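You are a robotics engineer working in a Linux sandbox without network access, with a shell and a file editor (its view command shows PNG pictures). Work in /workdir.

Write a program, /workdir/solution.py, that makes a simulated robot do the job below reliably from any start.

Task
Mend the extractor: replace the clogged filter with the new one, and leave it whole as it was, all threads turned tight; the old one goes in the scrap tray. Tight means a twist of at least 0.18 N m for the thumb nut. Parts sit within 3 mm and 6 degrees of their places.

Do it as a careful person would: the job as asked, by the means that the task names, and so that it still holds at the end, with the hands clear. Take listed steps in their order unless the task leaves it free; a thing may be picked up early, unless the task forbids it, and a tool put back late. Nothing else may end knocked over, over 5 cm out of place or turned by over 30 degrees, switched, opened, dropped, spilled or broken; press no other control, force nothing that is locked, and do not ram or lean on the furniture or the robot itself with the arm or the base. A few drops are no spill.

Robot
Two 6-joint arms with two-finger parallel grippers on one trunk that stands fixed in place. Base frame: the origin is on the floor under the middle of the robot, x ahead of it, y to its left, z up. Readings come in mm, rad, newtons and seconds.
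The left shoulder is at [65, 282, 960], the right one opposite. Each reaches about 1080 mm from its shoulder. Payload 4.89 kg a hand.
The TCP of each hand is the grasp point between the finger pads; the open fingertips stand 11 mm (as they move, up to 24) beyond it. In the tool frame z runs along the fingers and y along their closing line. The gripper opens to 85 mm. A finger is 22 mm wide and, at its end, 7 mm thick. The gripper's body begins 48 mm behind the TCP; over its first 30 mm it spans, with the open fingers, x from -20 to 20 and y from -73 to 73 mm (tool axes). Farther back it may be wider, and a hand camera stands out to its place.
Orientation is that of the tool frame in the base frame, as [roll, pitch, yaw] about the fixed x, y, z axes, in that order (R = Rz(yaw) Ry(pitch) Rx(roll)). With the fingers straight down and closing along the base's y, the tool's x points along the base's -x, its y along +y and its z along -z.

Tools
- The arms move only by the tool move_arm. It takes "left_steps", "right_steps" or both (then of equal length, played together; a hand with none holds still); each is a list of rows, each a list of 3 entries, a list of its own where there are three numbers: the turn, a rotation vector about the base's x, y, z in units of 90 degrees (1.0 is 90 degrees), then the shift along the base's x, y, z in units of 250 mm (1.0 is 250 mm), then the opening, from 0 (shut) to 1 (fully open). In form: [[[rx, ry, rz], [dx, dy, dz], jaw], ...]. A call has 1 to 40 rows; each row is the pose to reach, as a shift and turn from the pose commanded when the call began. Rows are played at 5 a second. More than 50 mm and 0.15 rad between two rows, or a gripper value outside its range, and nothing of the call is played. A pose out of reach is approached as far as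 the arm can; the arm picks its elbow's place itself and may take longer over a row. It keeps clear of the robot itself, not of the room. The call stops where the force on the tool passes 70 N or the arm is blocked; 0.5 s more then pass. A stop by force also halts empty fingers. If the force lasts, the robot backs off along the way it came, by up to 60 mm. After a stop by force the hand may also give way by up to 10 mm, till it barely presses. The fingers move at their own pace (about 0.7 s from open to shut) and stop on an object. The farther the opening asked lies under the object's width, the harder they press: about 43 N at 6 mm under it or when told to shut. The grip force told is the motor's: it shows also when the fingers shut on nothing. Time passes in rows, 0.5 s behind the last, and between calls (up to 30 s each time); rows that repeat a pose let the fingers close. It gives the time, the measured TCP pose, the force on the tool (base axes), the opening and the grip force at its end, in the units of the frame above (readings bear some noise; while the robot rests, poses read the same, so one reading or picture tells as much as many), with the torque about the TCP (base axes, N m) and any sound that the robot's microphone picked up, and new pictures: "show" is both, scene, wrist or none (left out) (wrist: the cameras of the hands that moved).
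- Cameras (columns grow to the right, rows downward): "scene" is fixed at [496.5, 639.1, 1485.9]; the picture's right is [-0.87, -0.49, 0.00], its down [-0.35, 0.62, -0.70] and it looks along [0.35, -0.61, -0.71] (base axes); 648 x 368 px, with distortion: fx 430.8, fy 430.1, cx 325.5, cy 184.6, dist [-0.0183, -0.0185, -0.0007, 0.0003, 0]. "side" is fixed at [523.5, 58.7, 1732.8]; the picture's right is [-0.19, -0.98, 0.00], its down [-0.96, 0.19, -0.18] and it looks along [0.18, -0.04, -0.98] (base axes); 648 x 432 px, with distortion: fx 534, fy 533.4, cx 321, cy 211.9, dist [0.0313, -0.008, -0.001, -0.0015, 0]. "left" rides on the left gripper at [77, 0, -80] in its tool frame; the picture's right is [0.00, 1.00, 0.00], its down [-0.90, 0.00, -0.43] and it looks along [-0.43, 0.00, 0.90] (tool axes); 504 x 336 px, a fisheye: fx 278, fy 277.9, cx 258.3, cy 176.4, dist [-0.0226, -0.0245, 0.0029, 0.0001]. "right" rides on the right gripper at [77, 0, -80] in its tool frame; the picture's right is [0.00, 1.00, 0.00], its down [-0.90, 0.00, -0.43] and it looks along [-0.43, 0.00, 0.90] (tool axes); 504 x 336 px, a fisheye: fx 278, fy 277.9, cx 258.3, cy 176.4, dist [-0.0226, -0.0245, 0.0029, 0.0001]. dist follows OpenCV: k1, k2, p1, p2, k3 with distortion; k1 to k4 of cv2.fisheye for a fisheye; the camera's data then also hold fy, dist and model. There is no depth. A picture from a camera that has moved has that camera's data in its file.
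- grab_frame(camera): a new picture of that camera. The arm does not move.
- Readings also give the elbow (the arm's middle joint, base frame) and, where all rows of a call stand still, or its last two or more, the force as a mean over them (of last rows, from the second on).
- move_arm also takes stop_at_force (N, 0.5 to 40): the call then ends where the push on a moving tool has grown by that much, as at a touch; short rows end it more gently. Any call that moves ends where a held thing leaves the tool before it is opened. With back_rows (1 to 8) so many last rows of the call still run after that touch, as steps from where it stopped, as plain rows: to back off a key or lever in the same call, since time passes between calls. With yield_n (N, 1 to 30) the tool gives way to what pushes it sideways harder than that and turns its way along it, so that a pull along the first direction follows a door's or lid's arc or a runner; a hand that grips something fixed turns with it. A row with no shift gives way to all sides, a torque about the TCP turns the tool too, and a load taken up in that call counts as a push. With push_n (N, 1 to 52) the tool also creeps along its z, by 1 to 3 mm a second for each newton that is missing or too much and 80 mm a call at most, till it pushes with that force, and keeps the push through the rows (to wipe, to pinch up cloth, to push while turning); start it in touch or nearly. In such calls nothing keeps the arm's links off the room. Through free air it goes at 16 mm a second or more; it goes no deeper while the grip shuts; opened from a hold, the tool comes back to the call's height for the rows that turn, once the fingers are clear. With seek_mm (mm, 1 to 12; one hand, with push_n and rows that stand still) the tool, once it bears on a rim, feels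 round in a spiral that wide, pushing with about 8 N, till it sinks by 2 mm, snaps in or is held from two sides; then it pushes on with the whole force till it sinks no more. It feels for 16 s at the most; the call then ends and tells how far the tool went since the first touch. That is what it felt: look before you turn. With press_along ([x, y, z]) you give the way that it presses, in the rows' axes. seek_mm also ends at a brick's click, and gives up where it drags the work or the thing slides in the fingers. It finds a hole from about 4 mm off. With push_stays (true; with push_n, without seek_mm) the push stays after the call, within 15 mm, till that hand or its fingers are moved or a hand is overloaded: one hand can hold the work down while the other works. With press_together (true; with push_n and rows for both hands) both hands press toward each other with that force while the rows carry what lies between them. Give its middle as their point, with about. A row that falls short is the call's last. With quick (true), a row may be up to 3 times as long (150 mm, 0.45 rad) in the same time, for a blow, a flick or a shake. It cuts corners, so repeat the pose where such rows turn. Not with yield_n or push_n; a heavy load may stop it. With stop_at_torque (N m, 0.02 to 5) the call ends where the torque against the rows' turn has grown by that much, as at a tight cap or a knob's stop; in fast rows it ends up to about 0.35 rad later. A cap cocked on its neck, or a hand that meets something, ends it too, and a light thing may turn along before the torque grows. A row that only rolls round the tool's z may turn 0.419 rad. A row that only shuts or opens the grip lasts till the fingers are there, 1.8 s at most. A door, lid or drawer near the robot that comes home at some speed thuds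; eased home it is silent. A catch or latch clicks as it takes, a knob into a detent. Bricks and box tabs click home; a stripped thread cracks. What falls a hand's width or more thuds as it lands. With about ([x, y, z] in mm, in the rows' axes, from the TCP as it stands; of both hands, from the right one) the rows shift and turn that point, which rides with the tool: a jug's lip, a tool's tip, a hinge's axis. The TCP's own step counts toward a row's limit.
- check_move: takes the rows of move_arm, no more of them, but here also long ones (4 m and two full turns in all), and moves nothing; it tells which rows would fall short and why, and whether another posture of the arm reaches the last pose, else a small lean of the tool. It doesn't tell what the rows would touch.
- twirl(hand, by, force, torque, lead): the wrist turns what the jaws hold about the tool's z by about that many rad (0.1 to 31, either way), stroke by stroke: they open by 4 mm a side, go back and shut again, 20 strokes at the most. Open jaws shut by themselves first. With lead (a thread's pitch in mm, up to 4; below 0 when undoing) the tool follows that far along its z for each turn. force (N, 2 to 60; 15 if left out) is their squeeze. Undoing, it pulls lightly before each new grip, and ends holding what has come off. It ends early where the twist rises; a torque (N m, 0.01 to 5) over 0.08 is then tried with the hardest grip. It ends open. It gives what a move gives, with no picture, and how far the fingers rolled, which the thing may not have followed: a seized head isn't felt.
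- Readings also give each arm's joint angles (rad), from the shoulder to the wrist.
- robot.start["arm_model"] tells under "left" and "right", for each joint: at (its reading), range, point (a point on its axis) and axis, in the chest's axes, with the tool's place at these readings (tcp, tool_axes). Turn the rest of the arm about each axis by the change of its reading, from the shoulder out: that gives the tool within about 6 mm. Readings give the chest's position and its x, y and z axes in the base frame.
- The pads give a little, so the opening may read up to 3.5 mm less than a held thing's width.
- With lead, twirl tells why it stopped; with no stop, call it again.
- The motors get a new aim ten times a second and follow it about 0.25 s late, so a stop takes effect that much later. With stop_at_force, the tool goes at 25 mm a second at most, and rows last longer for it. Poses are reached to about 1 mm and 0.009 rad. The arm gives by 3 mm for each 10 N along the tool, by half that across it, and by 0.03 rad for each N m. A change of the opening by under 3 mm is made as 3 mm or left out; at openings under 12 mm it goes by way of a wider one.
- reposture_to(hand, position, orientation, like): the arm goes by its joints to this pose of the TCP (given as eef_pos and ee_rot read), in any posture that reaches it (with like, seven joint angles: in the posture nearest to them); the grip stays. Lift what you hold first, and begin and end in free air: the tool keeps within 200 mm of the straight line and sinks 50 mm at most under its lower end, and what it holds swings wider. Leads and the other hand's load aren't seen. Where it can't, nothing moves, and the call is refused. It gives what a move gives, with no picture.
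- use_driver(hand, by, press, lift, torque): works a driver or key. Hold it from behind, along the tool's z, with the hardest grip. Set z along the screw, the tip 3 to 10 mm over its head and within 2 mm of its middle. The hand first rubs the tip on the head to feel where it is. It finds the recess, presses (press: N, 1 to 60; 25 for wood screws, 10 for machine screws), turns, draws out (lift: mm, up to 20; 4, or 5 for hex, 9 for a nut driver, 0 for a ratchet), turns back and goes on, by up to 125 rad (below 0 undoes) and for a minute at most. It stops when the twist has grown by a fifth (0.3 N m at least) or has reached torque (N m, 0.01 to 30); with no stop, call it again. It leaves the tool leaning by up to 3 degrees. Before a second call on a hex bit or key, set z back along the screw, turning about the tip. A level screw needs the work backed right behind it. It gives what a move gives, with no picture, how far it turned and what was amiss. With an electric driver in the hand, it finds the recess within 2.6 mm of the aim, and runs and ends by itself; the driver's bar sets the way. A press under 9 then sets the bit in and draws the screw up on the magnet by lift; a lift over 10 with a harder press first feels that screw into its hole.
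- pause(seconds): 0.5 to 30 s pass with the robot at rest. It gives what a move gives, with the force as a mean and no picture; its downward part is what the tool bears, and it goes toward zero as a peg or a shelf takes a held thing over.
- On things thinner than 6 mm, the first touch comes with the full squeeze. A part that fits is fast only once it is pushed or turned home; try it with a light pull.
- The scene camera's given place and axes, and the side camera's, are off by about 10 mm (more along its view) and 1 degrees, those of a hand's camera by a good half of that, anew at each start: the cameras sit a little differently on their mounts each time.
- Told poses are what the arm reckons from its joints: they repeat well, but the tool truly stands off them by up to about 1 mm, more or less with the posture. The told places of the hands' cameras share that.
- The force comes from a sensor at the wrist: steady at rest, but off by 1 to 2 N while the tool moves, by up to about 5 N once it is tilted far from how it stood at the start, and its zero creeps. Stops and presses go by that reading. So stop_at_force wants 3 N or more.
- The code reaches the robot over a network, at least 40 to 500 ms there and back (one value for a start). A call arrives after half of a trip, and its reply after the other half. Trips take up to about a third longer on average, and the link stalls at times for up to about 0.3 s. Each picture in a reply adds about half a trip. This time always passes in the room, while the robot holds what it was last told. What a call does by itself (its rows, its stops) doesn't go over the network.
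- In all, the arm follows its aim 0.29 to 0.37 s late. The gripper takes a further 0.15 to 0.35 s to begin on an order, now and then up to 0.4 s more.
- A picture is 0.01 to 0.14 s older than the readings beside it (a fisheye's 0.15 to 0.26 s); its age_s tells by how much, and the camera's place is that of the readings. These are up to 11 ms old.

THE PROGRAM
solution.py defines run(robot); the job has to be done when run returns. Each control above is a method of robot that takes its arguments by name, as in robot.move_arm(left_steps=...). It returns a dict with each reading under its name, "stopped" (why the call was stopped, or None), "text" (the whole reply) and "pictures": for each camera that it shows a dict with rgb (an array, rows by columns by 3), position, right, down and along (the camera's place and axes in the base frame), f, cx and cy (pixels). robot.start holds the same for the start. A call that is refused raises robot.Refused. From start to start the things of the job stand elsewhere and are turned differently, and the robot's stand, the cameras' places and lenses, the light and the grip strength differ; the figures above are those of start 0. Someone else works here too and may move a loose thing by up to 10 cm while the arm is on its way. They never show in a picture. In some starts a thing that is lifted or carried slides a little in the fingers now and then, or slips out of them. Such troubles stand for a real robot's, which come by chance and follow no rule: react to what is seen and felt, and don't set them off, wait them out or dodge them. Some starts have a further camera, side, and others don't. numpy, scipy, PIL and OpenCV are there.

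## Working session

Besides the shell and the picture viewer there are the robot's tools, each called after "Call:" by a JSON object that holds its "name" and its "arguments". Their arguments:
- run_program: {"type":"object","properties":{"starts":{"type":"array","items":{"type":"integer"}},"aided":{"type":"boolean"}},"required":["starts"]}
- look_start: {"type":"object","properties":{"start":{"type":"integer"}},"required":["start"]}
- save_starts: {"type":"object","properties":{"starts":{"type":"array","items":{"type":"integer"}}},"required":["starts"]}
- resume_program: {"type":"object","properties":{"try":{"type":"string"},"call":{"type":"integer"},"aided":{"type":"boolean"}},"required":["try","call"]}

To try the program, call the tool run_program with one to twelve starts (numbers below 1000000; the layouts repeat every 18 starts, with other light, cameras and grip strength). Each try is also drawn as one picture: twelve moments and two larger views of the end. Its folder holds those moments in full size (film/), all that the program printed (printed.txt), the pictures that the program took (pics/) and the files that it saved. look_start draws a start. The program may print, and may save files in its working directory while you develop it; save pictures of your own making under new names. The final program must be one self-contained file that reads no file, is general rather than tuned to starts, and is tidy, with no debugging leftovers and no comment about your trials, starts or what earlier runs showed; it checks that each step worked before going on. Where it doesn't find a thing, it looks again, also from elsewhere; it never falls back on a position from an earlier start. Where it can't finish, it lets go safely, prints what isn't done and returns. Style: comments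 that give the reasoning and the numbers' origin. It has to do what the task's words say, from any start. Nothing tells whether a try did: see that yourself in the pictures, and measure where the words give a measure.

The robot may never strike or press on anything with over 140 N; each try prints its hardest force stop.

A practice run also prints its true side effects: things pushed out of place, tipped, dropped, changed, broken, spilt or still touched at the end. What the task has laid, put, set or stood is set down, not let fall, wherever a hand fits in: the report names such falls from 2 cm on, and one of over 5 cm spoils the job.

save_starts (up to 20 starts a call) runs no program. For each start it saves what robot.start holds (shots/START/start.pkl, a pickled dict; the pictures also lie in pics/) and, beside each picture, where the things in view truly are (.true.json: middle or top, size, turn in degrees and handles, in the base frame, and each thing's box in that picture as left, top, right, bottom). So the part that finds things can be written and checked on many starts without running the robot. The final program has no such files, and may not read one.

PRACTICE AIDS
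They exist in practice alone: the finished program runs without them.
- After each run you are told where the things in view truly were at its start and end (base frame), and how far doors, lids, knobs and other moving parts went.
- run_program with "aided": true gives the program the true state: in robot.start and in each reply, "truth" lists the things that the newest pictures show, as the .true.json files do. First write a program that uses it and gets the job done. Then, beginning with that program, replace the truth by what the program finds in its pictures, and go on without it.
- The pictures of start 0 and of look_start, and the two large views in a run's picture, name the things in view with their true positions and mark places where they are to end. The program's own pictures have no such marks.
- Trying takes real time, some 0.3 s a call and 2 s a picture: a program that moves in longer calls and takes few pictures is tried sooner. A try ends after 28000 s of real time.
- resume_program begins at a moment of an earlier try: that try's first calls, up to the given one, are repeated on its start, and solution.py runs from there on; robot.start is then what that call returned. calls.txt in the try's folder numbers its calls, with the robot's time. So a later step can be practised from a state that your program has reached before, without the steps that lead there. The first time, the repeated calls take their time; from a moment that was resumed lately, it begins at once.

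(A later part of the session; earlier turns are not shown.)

```bash
cd /workdir && cp dev/sol.py solution.py && grep -hE "feel_grille" runs/025_*/log.txt | cut -c1-150
```

```text
[   15.0]   feel_grille>go l 857.1 89.0 876.5 | 179.9 0.0 -90.2 F -0.2 0.0 -0.7 T -0.03 g 64.4  
[   23.8]   find_extractor>feel_grille l 857.4 89.2 841.3 | 180.0 0.0 -90.2 F 0.6 0.6 1.3 T -0.02 g 64.4 row 40 (left hand): TOUCH; the commanded pose
[   13.2]   feel_grille>go l 806.9 118.5 879.9 | 179.9 0.0 90.2 F 0.1 0.0 0.0 T 0.02 g 64.4  
[   22.0]   find_extractor>feel_grille l 808.1 118.9 842.0 | -180.0 0.0 90.2 F -0.2 0.1 4.0 T 0.01 g 64.4  
[   23.5]   find_extractor>feel_grille l 807.9 118.9 842.1 | 179.9 0.0 90.2 F 0.7 0.0 1.8 T 0.0 g 64.4 row 4 (left hand): TOUCH; the commanded pose no
[   22.7]   feel_grille>go r 867.5 -74.4 880.1 | 179.7 -0.1 -90.7 F -0.1 -0.8 0.1 T 0.0 g 64.3  
[   31.8]   find_extractor>feel_grille r 867.7 -74.3 841.5 | 180.0 -0.1 -90.4 F 0.4 -0.9 3.2 T 0.05 g 64.3  
[   33.4]   find_extractor>feel_grille r 867.7 -74.3 841.5 | 180.0 -0.1 -90.4 F 0.7 -0.6 2.0 T 0.02 g 64.3 row 4 (right hand): TOUCH; the commanded po
[   11.6]   feel_grille>go r 860.4 -16.3 877.2 | 179.8 -0.2 -90.4 F -0.2 0.2 0.1 T -0.01 g 64.1  
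[   20.6]   find_extractor>feel_grille r 861.3 -16.4 841.7 | 179.8 -0.2 -90.4 F -0.7 0.1 1.1 T 0.02 g 64.4 row 40 (right hand): TOUCH; the commanded p
[   10.9]   feel_grille>go l 853.5 123.8 896.6 | 179.8 0.0 -90.2 F 0.0 0.1 0.0 T 0.0 g 64.4  
[   19.8]   find_extractor>feel_grille l 853.0 123.8 856.9 | 179.8 0.1 -90.2 F 0.1 0.1 0.2 T 0.0 g 64.4  
[   24.7]   find_extractor>feel_grille l 853.0 123.7 841.4 | 179.9 0.1 -90.2 F -0.6 0.3 1.5 T 0.02 g 64.4 row 20 (left hand): TOUCH; the commanded pos
```

```bash
cd /workdir && cmp dev/sol.py solution.py && echo same; grep -n "def " dev/sol.py | head -120; sed -n "$(grep -n 'def feel_grille' dev/sol.py | cut -d: -f1),+50p" dev/sol.py
```

```text
same
50:def pose(x=0.0, y=0.0, z=0.0, yaw=0.0):
56:def nudge(six):
64:def difference(T, start):
70:def between(T, other, share):
78:def fingers_down(x, y, z, yaw=0.0, lean=0.0):
83:def raised(T, height):
87:def inv(T):
91:def apply(T, points):
95:def yaw_of(T):
100:def tilt_of(T):
104:def wrap(angle, period):
108:def apart(T, other):
113:def distance(T, other):
117:def within(T, half, points):
122:def fingertip(gap):
129:def rectangle(x0, x1, y0, y1, sign=1, corner=3.0, step=2.5):
131:    def along(a, b):
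137:def circle(radius, count, sign=1):
143:def grille_edges():
152:def nut_profile():
183:    def __post_init__(self):
193:    def grips(self):
203:    def alike(self, T):
207:    def turns(self, spread=180.0):
253:    def __init__(self, picture, tool, mount, gap, cast):
261:    def pixels(self, points, camera=None):
271:    def shows(self, points):
288:    def crossing(self, points, z):
293:    def tints(self, points):
298:    def tint(self, points):
302:def sample(image, pixels):
308:def plane_grid(frame, half, step):
315:def search(view, part, mix, frames, reach, turns, count=1):
356:def outlines(view, part, mix):
385:    def __init__(self, view, part, mix, T, span):
417:    def errors(self, T, camera=None):
423:def solve(residuals, start):
429:def agreement(view, part, mix, T):
435:def refine(view, part, mix, start, slack):
445:        def residuals(x):
454:def verified(view, part, mix, guesses, slack=(5, 5, 5, 3, 3, 3)):
463:def detect(view, part, frames, reach, spread=180.0, count=1, slack=(5, 5, 5, 3, 3, 3)):
470:def along_pleats(view, T):
479:def shows_boss(view, face):
506:    def __init__(self, robot, name):
522:    def tool(self):
529:    def gap(self):
532:    def posture(self, T):
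547:    def reaches(self, T):
552:    def within_reach(self, T, ahead):
567:    def drawn_in(self, T, spare=6.0):
574:    def play(self, poses, touch=None):
594:    def move(self, target, speed=40.0, touch=None):
614:    def lower(self, target, speed=5.0):
619:    def lifted(self, T, level):
624:    def rise(self, level):
628:    def travel(self, target, level):
633:    def set_jaw(self, opening):
637:    def let_go(self):
641:    def twirl(self, by, force, torque):
648:    def seek(self):
655:    def look(self):
659:    def check_hold(self):
693:    def __init__(self, robot):
706:    def level(self):
710:    def bench(self):
715:    def retire(self, hand):
719:    def go(self, hand, target, level=-np.inf):
726:    def handiest(self, T):
730:    def look_from(self, hand, over, height, yaw=0.0, lean=0.0):
737:    def clear(self, tool):
744:    def crowding(self, tool, part):
760:    def find_extractor(self):
782:    def feel_grille(self, hand):
796:    def calibrate(self, hand):
812:        def unpack(x):
815:        def residuals(x):  # x[9] is the glow; the mount is told to about 8 mm and 1 degree
833:    def survey(self, part):
847:    def sightings(self, view, part, near, reach=300):
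851:        def level_at(*heights):
855:        def best_first(*fits):
873:    def believable(self, T):
878:    def other_nut(self, view, T):
885:    def in_well(self, T):
888:    def find(self, part):
905:    def bench_in(self, view):
912:    def lumps(self, view):
927:    def find_nut(self):
946:    def nut_faces(self, view, near, reach):
954:    def way_up(self, view, guess):
968:    def find_room(self, hand, stud=None):
973:        def allot(part, half, margin, near, usable):
989:        def upright(place):
1000:    def options(self, part, start, goals):
1005:        def cost(hand, T, tool):
1027:    def plan(self, part, start, goals):
1034:    def confirm(self, hand, part, T):
1046:    def on_bench(self, T):
1049:    def pick(self, part, T, goals):
1054:        def over(height):
1084:    def put(self, hand, goal, depth=0.0):
1108:    def lies_at(self, hand, part, goal, tolerance):
1116:    def bring(self, part, T, goals, tolerance, depth=0.0):
1126:    def set_down(self, hand):
1132:    def recover(self):
1148:    def persist(self, attempt, *arguments):
1162:    def stud(self, end, hand=None, height=GRILLE_TOP):
1165:    def nut_height(self, hand, end):
1181:    def straddle(self, hand, end, height):
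1189:    def unscrew(self, hand, end, height):
1208:    def upright_nut(self):
1235:    def take_off_nut(self, end):
1250:    def fit_nut(self, end):
1278:    def take_off_grille(self):
1283:    def fit_grille(self):
1286:    def find_grille(self):
1291:    def scrap_old_filter(self):
1303:    def fit_new_filter(self):
1309:    def leave(self):
1314:def run(robot):
    def feel_grille(self, hand):
        """Finds the rim's true height by a touch of the fingertips on the grille.

        The uncalibrated camera may be 15 mm out sideways and 20 in height. So the fingers
        straddle the handle's thin side, 28 mm clear of it and 40 mm clear of the nuts.
        """
        hand.jaw = 64.0
        top = fingers_down(*self.rim[:3, 3], wrap(yaw_of(self.rim), 180))
        top = raised(top, GRILLE_TOP + fingertip(hand.jaw))
        self.go(hand, raised(top, 45))
        if not hand.move(raised(top, -30), 1.0, TOUCH):
            raise Miss("the fingers didn't feel the grille")
        self.rim[2, 3] = hand.tool[2, 3] - fingertip(hand.gap) - GRILLE_TOP

    def calibrate(self, hand):
        """Fits the camera's mount and the extractor's pose to several views of the grille.

        Rolling the tool reveals the camera's place across the tool's axis, and shifting it
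        the camera's own roll. Its place along that axis follows from the grille's height.
        """
        sights = []
        for x, y, height, yaw in ((0, 0, 130, 0), (0, 65, 70, -85), (0, 65, 70, 0), (40, 0, 70, 0),
                                  (0, -65, 70, 0), (0, -65, 70, 85)):
            view = self.look_from(hand, pose(x, y) @ self.rim, height, yaw)
            frames = [raised(self.rim, h) for h in range(-21, 22, 3)]
            sights += [Edges(view, GRILLE, GRILLE.mixes[0], T, 1.0)
                       for T in detect(view, GRILLE, frames, 25, spread=3)]
        if len(sights) < 5:
            raise Miss(f"the {hand.name} camera saw the grille in only {len(sights)} views")

        def unpack(x):
            return hand.mount @ nudge(x[:6]), self.rim @ pose(x[6], x[7], 0, x[8])

        def residuals(x):  # x[9] is the glow; the mount is told to about 8 mm and 1 degree
            mount, rim = unpack(x)
            return np.concatenate([edges.errors(rim, edges.view.tool @ mount) + x[9]
                                   for edges in sights] + [x[:6] / [8, 8, 8, 1, 1, 1]])

        x = solve(residuals, least_squares(residuals, np.zeros(10)).x)
        if np.median(np.abs(residuals(x))) > 0.6:  # pixels; a sound fit leaves about 0.2
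            raise Miss(f"the {hand.name} camera's views don't agree")
        hand.mount, hand.rim = unpack(x)
        self.rim = hand.rim
        self.nuts = {end: self.stud(end) for end in (1, -1)}
        # The grey housing shows beside the grille, fully so on the camera's side.
        view = self.look_from(hand, self.rim, 110)
        side = np.sign(apply(inv(self.rim), view.camera[:3, 3])[1])
        hand.cast += view.tint(apply(self.rim, [(x, 65 * side, 0) for x in range(-60, 61, 5)]))

    # ---- finding loose parts and room for them
```

```bash
cd /workdir && sed -n 1,260p dev/sol.py
```

```text
"""Replaces the clogged filter of a fume extractor.

The order is the leaflet's, backward and then forward: thumb nuts off, grille off, old
filter into the scrap tray, new filter in, grille on, thumb nuts on and tight.

The parts fit with about 1 mm to spare, while a hand camera may sit 10 mm off its told
place. So each hand first calibrates its camera on the extractor. From then on a part is
measured just before it is gripped and again in the fingers just before it is put down,
is lowered by touch, and is looked at once more after the fingers have let go.

Lengths are in mm, angles in degrees unless said otherwise, and poses are 4x4 matrices.
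"""
import contextlib
import itertools
from dataclasses import dataclass, replace

import cv2
import numpy as np
from scipy.optimize import least_squares
from scipy.spatial.transform import Rotation

# The extractor. Heights count from its rim, on which the grille lies. The figures are
# measured in rectified close-ups and by touch.
HOUSING = np.array([75.0, 68.0])  # half its length and half its width
BENCH = -80.0
WELL_FLOOR = -30.0
GRILLE_TOP = 4.0
THREAD_START = 9.7      # where a nut's underside rests on the stud before it is turned
STUD_TIP = 16.0
STUD = 65.5             # from the middle to either stud
NUT_HOLD = 25.5         # from the TCP to the underside of a nut in the fingers
PITCH = 1.0             # of the M6 thread
TRAY_FLOOR = 4.0        # over the bench
LEAFLET = 100.0         # its foot is at least so far beyond the extractor's middle; it leans away

USUAL_BENCH_Z = 740.0   # only the middle of the first search; the height is then measured
CLEARANCE = 30.0        # whatever travels passes 6 mm over the grille's handle
CELL = 2.0              # of the map of the bench
CLOSE = 160.0           # from this height the picture holds any part whole, clear of the fingers
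TIGHT = 0.3             # N m: the 0.18 asked for, with room for the sensor's 0.03 error
TOUCH = 5.0             # N: safely over the 2 N that the sensor is off in motion


class Miss(Exception):
    """An attempt went wrong; looking and trying again may mend it."""


# ------------------------------------------------------------------------------ poses

def pose(x=0.0, y=0.0, z=0.0, yaw=0.0):
    """A level pose."""
    c, s = np.cos(np.radians(yaw)), np.sin(np.radians(yaw))
    return np.array([[c, -s, 0, x], [s, c, 0, y], [0, 0, 1, z], [0, 0, 0, 1.0]])


def nudge(six):
    """The pose made of a shift and a rotation vector."""
    T = np.eye(4)
    T[:3, :3] = Rotation.from_rotvec(six[3:], degrees=True).as_matrix()
    T[:3, 3] = six[:3]
    return T


def difference(T, start):
    """The shift and the rotation vector, in base axes, that lead from start to T."""
    turn = Rotation.from_matrix(T[:3, :3] @ start[:3, :3].T).as_rotvec(degrees=True)
    return T[:3, 3] - start[:3, 3], turn


def between(T, other, share):
    """The pose so far along the way from T to the other."""
    shift, turn = difference(other, T)
    moved = nudge([0, 0, 0, *(share * turn)]) @ T
    moved[:3, 3] = T[:3, 3] + share * shift
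    return moved


def fingers_down(x, y, z, yaw=0.0, lean=0.0):
    """A tool pose; lean swings the fingertips away from the side that the camera is on."""
    return pose(x, y, z, yaw) @ nudge([0, 0, 0, 0, -lean, 0]) @ np.diag([-1.0, 1, -1, 1])


def raised(T, height):
    return pose(z=height) @ T


def inv(T):
    return np.linalg.inv(T)


def apply(T, points):
    return np.asarray(points, float) @ T[:3, :3].T + T[:3, 3]


def yaw_of(T):
    """Read off the y axis, which for a tool is the closing line and stays level."""
    return np.degrees(np.arctan2(-T[0, 1], T[1, 1]))


def tilt_of(T):
    return np.degrees(np.arccos(np.clip(T[2, 2], -1, 1)))


def wrap(angle, period):
    return (angle + period / 2) % period - period / 2


def apart(T, other):
    """The level distance between two poses."""
    return np.linalg.norm(T[:2, 3] - other[:2, 3])


def distance(T, other):
    return np.linalg.norm(T[:3, 3] - other[:3, 3])


def within(T, half, points):
    """Which points lie over or under the rectangle of that half size around a pose."""
    return np.all(np.abs(apply(inv(T), points)[..., :2]) < half, -1)


def fingertip(gap):
    """How far the fingertips stand beyond the TCP: 24 shut, 22.2 at a gap of 40, 11 open."""
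    return 24.0 - 13.0 * (max(gap, 0.0) / 85.0) ** 2.6


# ------------------------------------------------------------------------------ parts

def rectangle(x0, x1, y0, y1, sign=1, corner=3.0, step=2.5):
    """Edge points (x, y, nx, ny); the normals point outward, or inward for a sign of -1."""
    def along(a, b):
        return np.linspace(a + corner, b - corner, max(1, round((b - a - 2 * corner) / step) + 1))
    return ([(x, y, 0, n * sign) for x in along(x0, x1) for y, n in ((y0, -1), (y1, 1))]
            + [(x, y, n * sign, 0) for y in along(y0, y1) for x, n in ((x0, -1), (x1, 1))])


def circle(radius, count, sign=1):
    angles = np.arange(count) * 2 * np.pi / count
    return [(radius * c, radius * s, c * sign, s * sign)
            for c, s in zip(np.cos(angles), np.sin(angles))]


def grille_edges():
    """A 150 x 124 plate; nine 3 mm bars and a 10 mm cross bar divide its 100 mm window."""
    bars = np.arange(-40.0, 41.0, 10.0)
    slots = zip([-50.0, *(bars + 1.5)], [*(bars - 1.5), 50.0])
    return (rectangle(-75, 75, -62, 62, corner=7, step=2)
            + [edge for x0, x1 in slots for y0, y1 in ((-50, -5), (5, 50))
               for edge in rectangle(x0, x1, y0, y1, -1, corner=2.5, step=5)])


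def nut_profile():
    """The disc and the boss side by side, without the edge along which they meet."""
    edges = (rectangle(-5, 5, -13, 13, corner=1.5, step=1)
             + rectangle(5, 10, -6.5, 6.5, corner=1.5, step=1))
    return [edge for edge in edges if edge[0] != 5 or abs(edge[1]) > 8]


@dataclass(eq=False)
class Part:
    """A thing known by the edges of a flat face. Its origin is the middle of its underside."""

    name: str
    edges: list
    top: float             # the height of that face
    half: tuple            # half the length and width of the whole
    period: int            # the turn after which it looks the same; 0 if it is round
    mixes: list            # blends of red, green and blue, in one of which the face outshines
    contrast: float        # what borders it by so many grey levels a pixel
    least: float           # the lowest believable search score
    agree: float           # the share of its edges that have to fit
    rough: float = 0.0     # how uneven they are
    wall: float = 0.0      # the depth of the side walls below the face, if of its colour
    tint: tuple = (-2, 2)  # the range of View.tints on the face
    width: float = 0.0     # of what is gripped,
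    floor: float = 0.0     # the height of its foot
    height: float = 0.0    # and of its top
    give: float = 3.5      # how much less than that width the fingers may read
    grip_yaws: range = range(0, 360, 15)
    grip_leans: range = range(-30, 31, 5)  # beyond 30, the camera hangs as low as the fingertips
    grip_shifts: tuple = (0,)              # across the 22 mm wide pads

    def __post_init__(self):
        edges = np.array(self.edges, float)
        self.points = np.column_stack([edges[:, :2], np.full(len(edges), self.top)])
        self.normals = np.column_stack([edges[:, 2:], np.zeros(len(edges))])
        self.radius = np.hypot(edges[:, 0], edges[:, 1]).max()
        self.mixes = np.array(self.mixes, np.float32)
        x, y = self.half
        self.hull = np.array([*itertools.product((-x, x), (-y, y), (0, self.top)),
                              (0, 0, self.height)])

    def grips(self):
        """Tool poses in the part's frame, each after a figure for how far off square it is."""
        for lean, yaw, shift in itertools.product(self.grip_leans, self.grip_yaws,
                                                  self.grip_shifts):
            # The lower corner of the 22 mm wide fingertips stays 1.5 mm over the floor. A
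            # lean draws that corner back, so the tips go forward by a part of that.
            tips = self.floor + 1.5 + 11 * abs(np.sin(np.radians(lean)))
            grip = pose(yaw=yaw) @ fingers_down(shift + 0.1 * lean, 0, tips, 0, lean)
            yield abs(lean) + 30 * abs(shift), grip @ pose(z=-fingertip(0))

    def alike(self, T):
        """The poses at which the part looks as it does at T."""
        return [T @ pose(yaw=turn) for turn in range(0, 360, self.period or 30)]

    def turns(self, spread=180.0):
        """Turns to try, 3 degrees apart: the worst misfit is then 2 mm at the part's rim."""
        spread = min(spread, self.period / 2)
        return np.arange(-spread, spread + 0.1, 3.0)


# Blue less green sets the grille off even from the blue bench. Seen at a slant, its handle
# and the nuts hide up to a quarter of its edges. The handle is a flat bar along x.
GRILLE = Part("grille", grille_edges(), top=GRILLE_TOP, half=(75, 62), period=180,
              mixes=[(0, -1, 1)], contrast=2, least=0.3, agree=0.65, wall=GRILLE_TOP,
              width=8, floor=GRILLE_TOP, height=24, grip_yaws=range(0, 360, 180))

# A filter is known by the 100 mm medium in its dark frame: white (tint 0) if new, brown
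# (0.2) if clogged. In the well, the wall hides or shades one of its four edges.
NEW_FILTER = Part("new filter", rectangle(-50, 50, -50, 50), top=12, half=(55, 55), period=90,
                  mixes=[(0.5, 0.5, 0)], contrast=4, least=0.45, agree=0.7, tint=(-0.15, 0.09),
                  width=18, floor=12, height=27)
OLD_FILTER = replace(NEW_FILTER, name="clogged filter", tint=(0.09, 0.5))

TRAY = Part("scrap tray", rectangle(-80, 80, -75, 75, corner=10), top=28, half=(80, 75),
            period=180, mixes=[(1, 0, -1)], contrast=8, least=0.4, agree=0.55, rough=1.5,
            tint=(0.35, 2))

# A nut is a knurled disc, 26 by 10, on a boss, 13 by 5. Red less blue marks brass, and red
# alone brass that glares white.
NUT = Part("thumb nut", circle(12.7, 40) + circle(2.8, 12, -1), top=15, half=(13, 13), period=0,
           mixes=[(1, 0, -1), (1, 0, 0)], contrast=4, least=0.6, agree=0.7, rough=0.6,
           width=26, height=15)
# One that has fallen may lie boss up, or on its side with the boss toward x. ROLL takes
# either a step toward upright, and it settles by the last 10 degrees itself. For that the
# tool swings from a lean of -55, where its body still clears the bench, to one of 25.
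ROLL = pose(z=12) @ nudge([0, 0, 0, 0, 80, 0])
NUT_OVER = replace(NUT, edges=circle(12.7, 40), top=10, agree=0.8, tint=(0.15, 0.7),
                   grip_leans=range(-55, 31, 5))
NUT_ASIDE = replace(NUT_OVER, top=13, period=360, floor=3, height=26, grip_yaws=range(0, 360, 180),
                    edges=nut_profile(), least=0.45, agree=0.6)
# Or it lies anyhow, on or against something, and is gripped as a lump 10 to 28 mm thick;
# with the edges of the pads, if it is too close to a wall for their middles.
NUT_LUMP = replace(NUT, floor=3, height=26, give=16, grip_shifts=(0, -5, 5, -10, 10))


# --------------------------------------------------------------------------- pictures

class View:
    """A hand camera's picture, with the tool's pose and opening when it was taken."""

    def __init__(self, picture, tool, mount, gap, cast):
        self.lens, self.tool, self.camera, self.gap = picture, tool, tool @ mount, gap
        self.cast = cast
        self.rgb = picture["rgb"].astype(np.float32)
        # Blur acts on linear light and sharpening on grey levels; with an exponent between
        # the two, an edge's steepest point leans least toward either side.
        self.linear = 255 * (self.rgb / 255) ** 1.4
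```

```bash
cd /workdir && sed -n 495,790p dev/sol.py
```

```text
HAND_HULL = np.array([*itertools.product((-11, 11), (-25, 25), (24, 4)),
                      *itertools.product((-15, 15), (-45, 0, 45), [-14]),
                      *itertools.product((-20, 20), (-73, -36, 0, 36, 73), [-42]),
                      *itertools.product((55, 105), (-30, 0, 30), [-49]),
                      *itertools.product((-42, 42), (-42, 42), (-78, -120, -160)),
                      *itertools.product((-70, 70), (-70, 70), [-240])], float)


class Hand:
    """An arm with its gripper and camera."""

    def __init__(self, robot, name):
        self.robot, self.name, self.reading = robot, name, robot.start
        self.side = 1 if name == "left" else -1
        self.shoulder = np.add(robot.start["arm_model"][name]["point"][0],
                               robot.start["chest position"])
        self.rest = fingers_down(560, 400 * self.side, 1060)  # out of the other arm's way
        self.aim, self.jaw = self.tool, 85.0  # the pose and the opening last commanded
        self.mount = np.eye(4)  # the camera in the tool frame, as specified
        self.mount[:3, :3] = np.array([[0, 1, 0], [-0.9026, 0, -0.4305], [-0.4305, 0, 0.9026]]).T
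        self.mount[:3, 3] = 77, 0, -80
        self.cast = 0.0   # the tint that the camera gives to grey
        self.rim = None   # the extractor's pose, as this arm reckons it; x runs along the studs
        self.part = None  # what is held
        self.hold = None  # and its pose in the tool frame

    @property
    def tool(self):
        T = np.eye(4)
        T[:3, :3] = Rotation.from_euler("xyz", self.reading[f"{self.name}_ee_rot"]).as_matrix()
        T[:3, 3] = self.reading[f"{self.name}_eef_pos"]
        return T

    @property
    def gap(self):
        return self.reading[f"{self.name}_finger_gap"]

    def posture(self, T):
        """For a tool pose: the reach left over, the arm's bearing and the last joint's roll.

        From the arm model: the wrist is 242 behind the TCP, 134 to the inside of the arm's
        plane and 100 beyond the end of the 425 + 392 long arm.
        """
        wrist = apply(T, [0, 0, -242]) - self.shoulder
        bearing = (np.arctan2(wrist[1], wrist[0])
                   + self.side * np.arcsin(134 / max(np.hypot(wrist[0], wrist[1]), 134)))
        normal = np.array([-np.sin(bearing), np.cos(bearing), 0])
        outward = np.cross(T[:3, 2], normal)
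        end = wrist - normal * (wrist @ normal) - 100 * outward / np.linalg.norm(outward)
        roll = np.arctan2(-T[:3, 1] @ outward, -T[:3, 0] @ outward)
        return 817 - np.linalg.norm(end), np.degrees(bearing), np.degrees(roll)

    def reaches(self, T):
        """With 6 mm to spare for corrections, and 15 degrees short of the roll's stop."""
        spare, _, roll = self.posture(T)
        return spare > 6 and abs(roll) < 160

    def within_reach(self, T, ahead):
        """The pose, swung toward the shoulder until it is in easy reach.

        It swings about the point so far beyond the TCP, which thus stays in the picture.
        """
        pivot = pose(*apply(T, [0, 0, ahead]))
        axis = np.cross([0, 0, 1], self.shoulder - pivot[:3, 3])
        axis /= np.linalg.norm(axis)
        for angle in range(0, 31, 2):
            swung = pivot @ nudge([0, 0, 0, *(angle * axis)]) @ inv(pivot) @ T
            swung[2, 3] = T[2, 3]
            if self.posture(swung)[0] > 15:
                return swung
        return self.drawn_in(swung)

    def drawn_in(self, T, spare=6.0):
        """The pose, shifted toward the shoulder until there is so much reach to spare."""
        while self.posture(T)[0] < spare:
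            inward = self.shoulder[:2] - T[:2, 3]
            T = pose(*(inward / np.linalg.norm(inward))) @ T
        return T

    def play(self, poses, touch=None):
        """One move_arm call through the poses; tells whether a touch ended it."""
        rows = []
        for T in poses:
            shift, turn = difference(T, self.aim)
            rows.append([(turn / 90).tolist(), (shift / 250).tolist(), self.jaw / 85])
        options = {"stop_at_force": touch} if touch else {}
        self.reading = self.robot.move_arm(**{f"{self.name}_steps": rows}, **options)
        stop = self.reading["stopped"]
        # Rows count from the commanded pose, which the robot doesn't tell. The joints stick
        # about 0.3 mm off it, so the reckoning is only drawn part of the way to each reading.
        off = distance(self.tool, poses[-1])
        self.aim = between(poses[-1], self.tool, 1.0 if stop or off > 3 else 0.3)
        if self.part and self.gap < self.part.width - self.part.give - 1:
            name, self.part = self.part.name, None
            raise Miss(f"the {name} slipped out of the fingers")
        if (stop and not touch) or (off > 6 and not stop):
            raise Miss(f"the {self.name} arm fell short: {stop or 'out of reach'}")
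        return bool(stop)

    def move(self, target, speed=40.0, touch=None):
        """Straight to a pose at speed mm a row; tells whether a touch of so many N ended it."""
        start = self.aim
        # The turn about the vertical goes the way round that avoids the roll's stop.
        swing = sum(self.posture(target)[1:]) - sum(self.posture(start)[1:])
        shift = target[:3, 3] - start[:3, 3]
        _, tilt = difference(pose(yaw=-swing) @ target, start)
        # A row may be 50 mm or 8.6 degrees long, and a degree moves the wrist by up to 6 mm.
        length, angle = np.linalg.norm(shift), abs(swing) + np.linalg.norm(tilt)
        count = int(max(length / speed, (length + 6 * angle) / 47)) + 1
        poses = []
        for share in np.arange(1, count + 1) / count:
            T = pose(yaw=swing * share) @ nudge([0, 0, 0, *(tilt * share)]) @ start
            T[:3, 3] = start[:3, 3] + shift * share
            poses.append(self.drawn_in(T, 1.0))
        poses.append(poses[-1])  # one row at rest, for the arm follows 0.3 s late
        size = 40 if angle < 160 else 20  # a rotation vector can't pass half a turn
        return any(self.play(poses[first:first + size], touch)
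                   for first in range(0, len(poses), size))

    def lower(self, target, speed=5.0):
        """A move that should meet nothing, but is close to things."""
        if self.move(target, speed, TOUCH):
            raise Miss(f"the {self.name} hand met something in its way")

    def lifted(self, T, level):
        """The pose, raised until neither the hand nor what it holds hangs below the level."""
        hull = np.vstack([HAND_HULL, apply(self.hold, self.part.hull)]) if self.part else HAND_HULL
        return self.drawn_in(raised(T, max(0.0, level - apply(T, hull)[:, 2].min())))

    def rise(self, level):
        if self.lifted(self.aim, level)[2, 3] > self.aim[2, 3] + 3:
            self.move(self.lifted(self.aim, level), 15.0)

    def travel(self, target, level):
        """Up to the level and across to the target, or to over it if it lies lower."""
        self.rise(level)
        self.move(self.lifted(target, level), 25.0 if self.part else 40.0)

    def set_jaw(self, opening):
        self.jaw = opening
        self.play([self.aim] * 3)

    def let_go(self):
        opening, self.part = self.part.width + 14, None
        self.set_jaw(opening)

    def twirl(self, by, force, torque):
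        """Turns a nut by up to so many rad; gives why it stopped, or an empty text."""
        self.reading = self.robot.twirl(hand=self.name, by=by, force=force, torque=torque,
                                        lead=float(np.sign(by)) * PITCH)
        self.aim, self.jaw = self.tool, self.gap
        return self.reading["stopped"] or ""

    def seek(self):
        """Feels round in a spiral; tells whether the held nut has then sunk onto its stud."""
        rows = [[[0, 0, 0], [0, 0, 0], self.jaw / 85]] * 5
        self.reading = self.robot.move_arm(**{f"{self.name}_steps": rows}, push_n=TOUCH, seek_mm=4)
        self.aim = self.tool
        return "sank" in (self.reading["stopped"] or "")

    def look(self):
        picture = self.robot.grab_frame(camera=self.name)["pictures"][self.name]
        return View(picture, self.tool, self.mount, self.gap, self.cast)

    def check_hold(self):
        """Measures anew how the part sits in the fingers.

        The pads fix it along their closing line and nearly so in roll. It can slide along
        them and swing about that line.
        """
        view, part = self.look(), self.part
        for swings in ([0], [-5, 5, -10, 10, -16, 16, -24, 24]):
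            pivot = pose(z=fingertip(0) - 7)  # the middle of the pads' contact
            frames = [view.tool @ pivot @ nudge([0, 0, slide, 0, swing, 0]) @ inv(pivot) @ self.hold
                      for swing in swings for slide in (-3, 0, 3, 6, 9)]
            for T in detect(view, part, frames, 12, spread=12, slack=(3, 3, 3, 2, 2, 3)):
                hold = inv(view.tool) @ T
                if part is NUT:
                    # It is too small to show its distance to better than 3 mm. As it slides
                    # only toward the fingertips, the line of sight tells that more exactly.
                    top, before = (apply(H, [0, 0, NUT.top]) for H in (hold, self.hold))
                    sight = top - self.mount[:3, 3]
                    hold[:3, 3] += sight * (before[0] - top[0]) / sight[0]
                self.hold = hold
                return
        raise Miss(f"the {part.name} isn't to be seen in the fingers")


# ---------------------------------------------------------------------------- the job

# Offsets (x, y, height, turn) for a part that catches on an edge; the fits take about 1 mm.
FEEL_AROUND = ([(0, 0, 0, 0)] * 2
               + [(0.9 * x, 0.9 * y, 0, 0) for x, y in ((1, 0), (-1, 0), (0, 1), (0, -1))]
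               + [(0, 0, 0, 0.7), (0, 0, 0, -0.7)]
               + [(x, y, 0, 0) for x, y in itertools.product((1.1, -1.1), repeat=2)])


class Job:
    def __init__(self, robot):
        # OpenCV raises on an empty or degenerate patch of a picture; a new look mends that too.
        self.troubles = (Miss, robot.Refused, cv2.error)
        self.hands = [Hand(robot, "left"), Hand(robot, "right")]
        self.rim = pose(z=USUAL_BENCH_Z - BENCH)
        self.places = {}   # by name, where each part was last seen or put,
        self.homes = {}    # and where it can be put aside; of the nuts, the one in work
        self.nuts = {}     # where the nuts not in work are, by the end that they belong to
        self.failed = []   # the tool poses of grips that didn't work out
        self.glance = 0.0  # the tool's yaw for a first look, which differs with each attempt
        self.pleats = 0.0  # their direction in the old filter, from the line of the studs

    @property
    def level(self):
        return self.rim[2, 3] + CLEARANCE

    @property
    def bench(self):
        return self.rim[2, 3] + BENCH

    # ---- moving about

    def retire(self, hand):
        if distance(hand.tool, hand.rest) > 20:
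            hand.travel(hand.rest, self.level)

    def go(self, hand, target, level=-np.inf):
        """Takes one hand somewhere, after sending the other out of its way."""
        for other in self.hands:
            if other is not hand:
                self.retire(other)
        hand.travel(target, max(level, self.level))

    def handiest(self, T):
        """The hand with the most reach to spare over a place."""
        return max(self.hands, key=lambda hand: hand.posture(fingers_down(*T[:3, 3]))[0])

    def look_from(self, hand, over, height, yaw=0.0, lean=0.0):
        """A picture with the fingers wide open and the TCP so high over a place."""
        hand.jaw = 85.0
        tool = raised(fingers_down(*over[:3, 3], yaw, lean), height)
        self.go(hand, hand.within_reach(tool, height))
        return hand.look()

    def clear(self, tool):
        """Whether the hand at that pose keeps off the housing, the bench and the leaflet."""
        hull = apply(tool, HAND_HULL)
        over_wall = within(self.rim, HOUSING + 4, hull) & ~within(self.rim, 50, hull)
        x, _, z = (hull - self.rim[:3, 3]).T
        return np.all((z > np.where(over_wall, 0.0, BENCH - 4)) & (x < LEAFLET + 0.7 * (z - BENCH)))

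    def crowding(self, tool, part):
        """How far the fingers at that pose come within 14 mm of the edge of another thing."""
        things = [(self.places[other.name], other.half, other.top)
                  for other in (TRAY, NEW_FILTER, OLD_FILTER)
                  if other is not part and other.name in self.places]
        if part.name == NUT.name:
            things += [(nut, NUT.half, NUT.top) for nut in self.nuts.values()]
            things += [(self.rim, (22, 4), GRILLE.height)]  # the handle
        gaps = [14.0]
        for T, half, top in things:
            hull = apply(inv(T) @ tool, HAND_HULL)
            gaps.extend(np.abs((np.abs(hull[hull[:, 2] < top + 3, :2]) - half).max(1)))
        return 14 - min(gaps)

    # ---- finding the extractor

    def find_extractor(self):
        """Two nuts with the grille between them; their spacing in the picture gives the height."""
        plane = USUAL_BENCH_Z - BENCH + GRILLE_TOP
        for x, y in ((720, 0), (720, 220), (720, -220), (600, 0), (820, 120), (820, -120)):
            over = pose(x, y, plane)
            view = self.look_from(self.handiest(over), over, 180)
            eye = view.camera[:3, 3]
            nuts = [nut for mix in NUT.mixes
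                    for nut in search(view, NUT, mix, [over @ pose(80)], 330, [0], count=10)]
            for pair in itertools.combinations(nuts, 2):
                a, b = (apply(nut, [0, 0, NUT.top]) for nut in pair)
                scale = 2 * STUD / max(np.linalg.norm(a - b), 1.0)
                if not 0.7 < scale < 1.3:
                    continue
                middle = eye + scale * ((a + b) / 2 - eye) - [0, 0, NUT.top + GRILLE_TOP]
                guess = pose(*middle, np.degrees(np.arctan2(*(a - b)[1::-1])) % 180)
                for T in detect(view, GRILLE, [raised(guess, h) for h in (-6, 0, 6)], 8, spread=3):
                    self.rim = pose(*T[:3, 3], yaw_of(T))
                    self.feel_grille(self.handiest(self.rim))
                    return
        raise Miss("the extractor isn't to be seen")

    def feel_grille(self, hand):
        """Finds the rim's true height by a touch of the fingertips on the grille.

        The uncalibrated camera may be 15 mm out sideways and 20 in height. So the fingers
        straddle the handle's thin side, 28 mm clear of it and 40 mm clear of the nuts.
        """
        hand.jaw = 64.0
        top = fingers_down(*self.rim[:3, 3], wrap(yaw_of(self.rim), 180))
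        top = raised(top, GRILLE_TOP + fingertip(hand.jaw))
```

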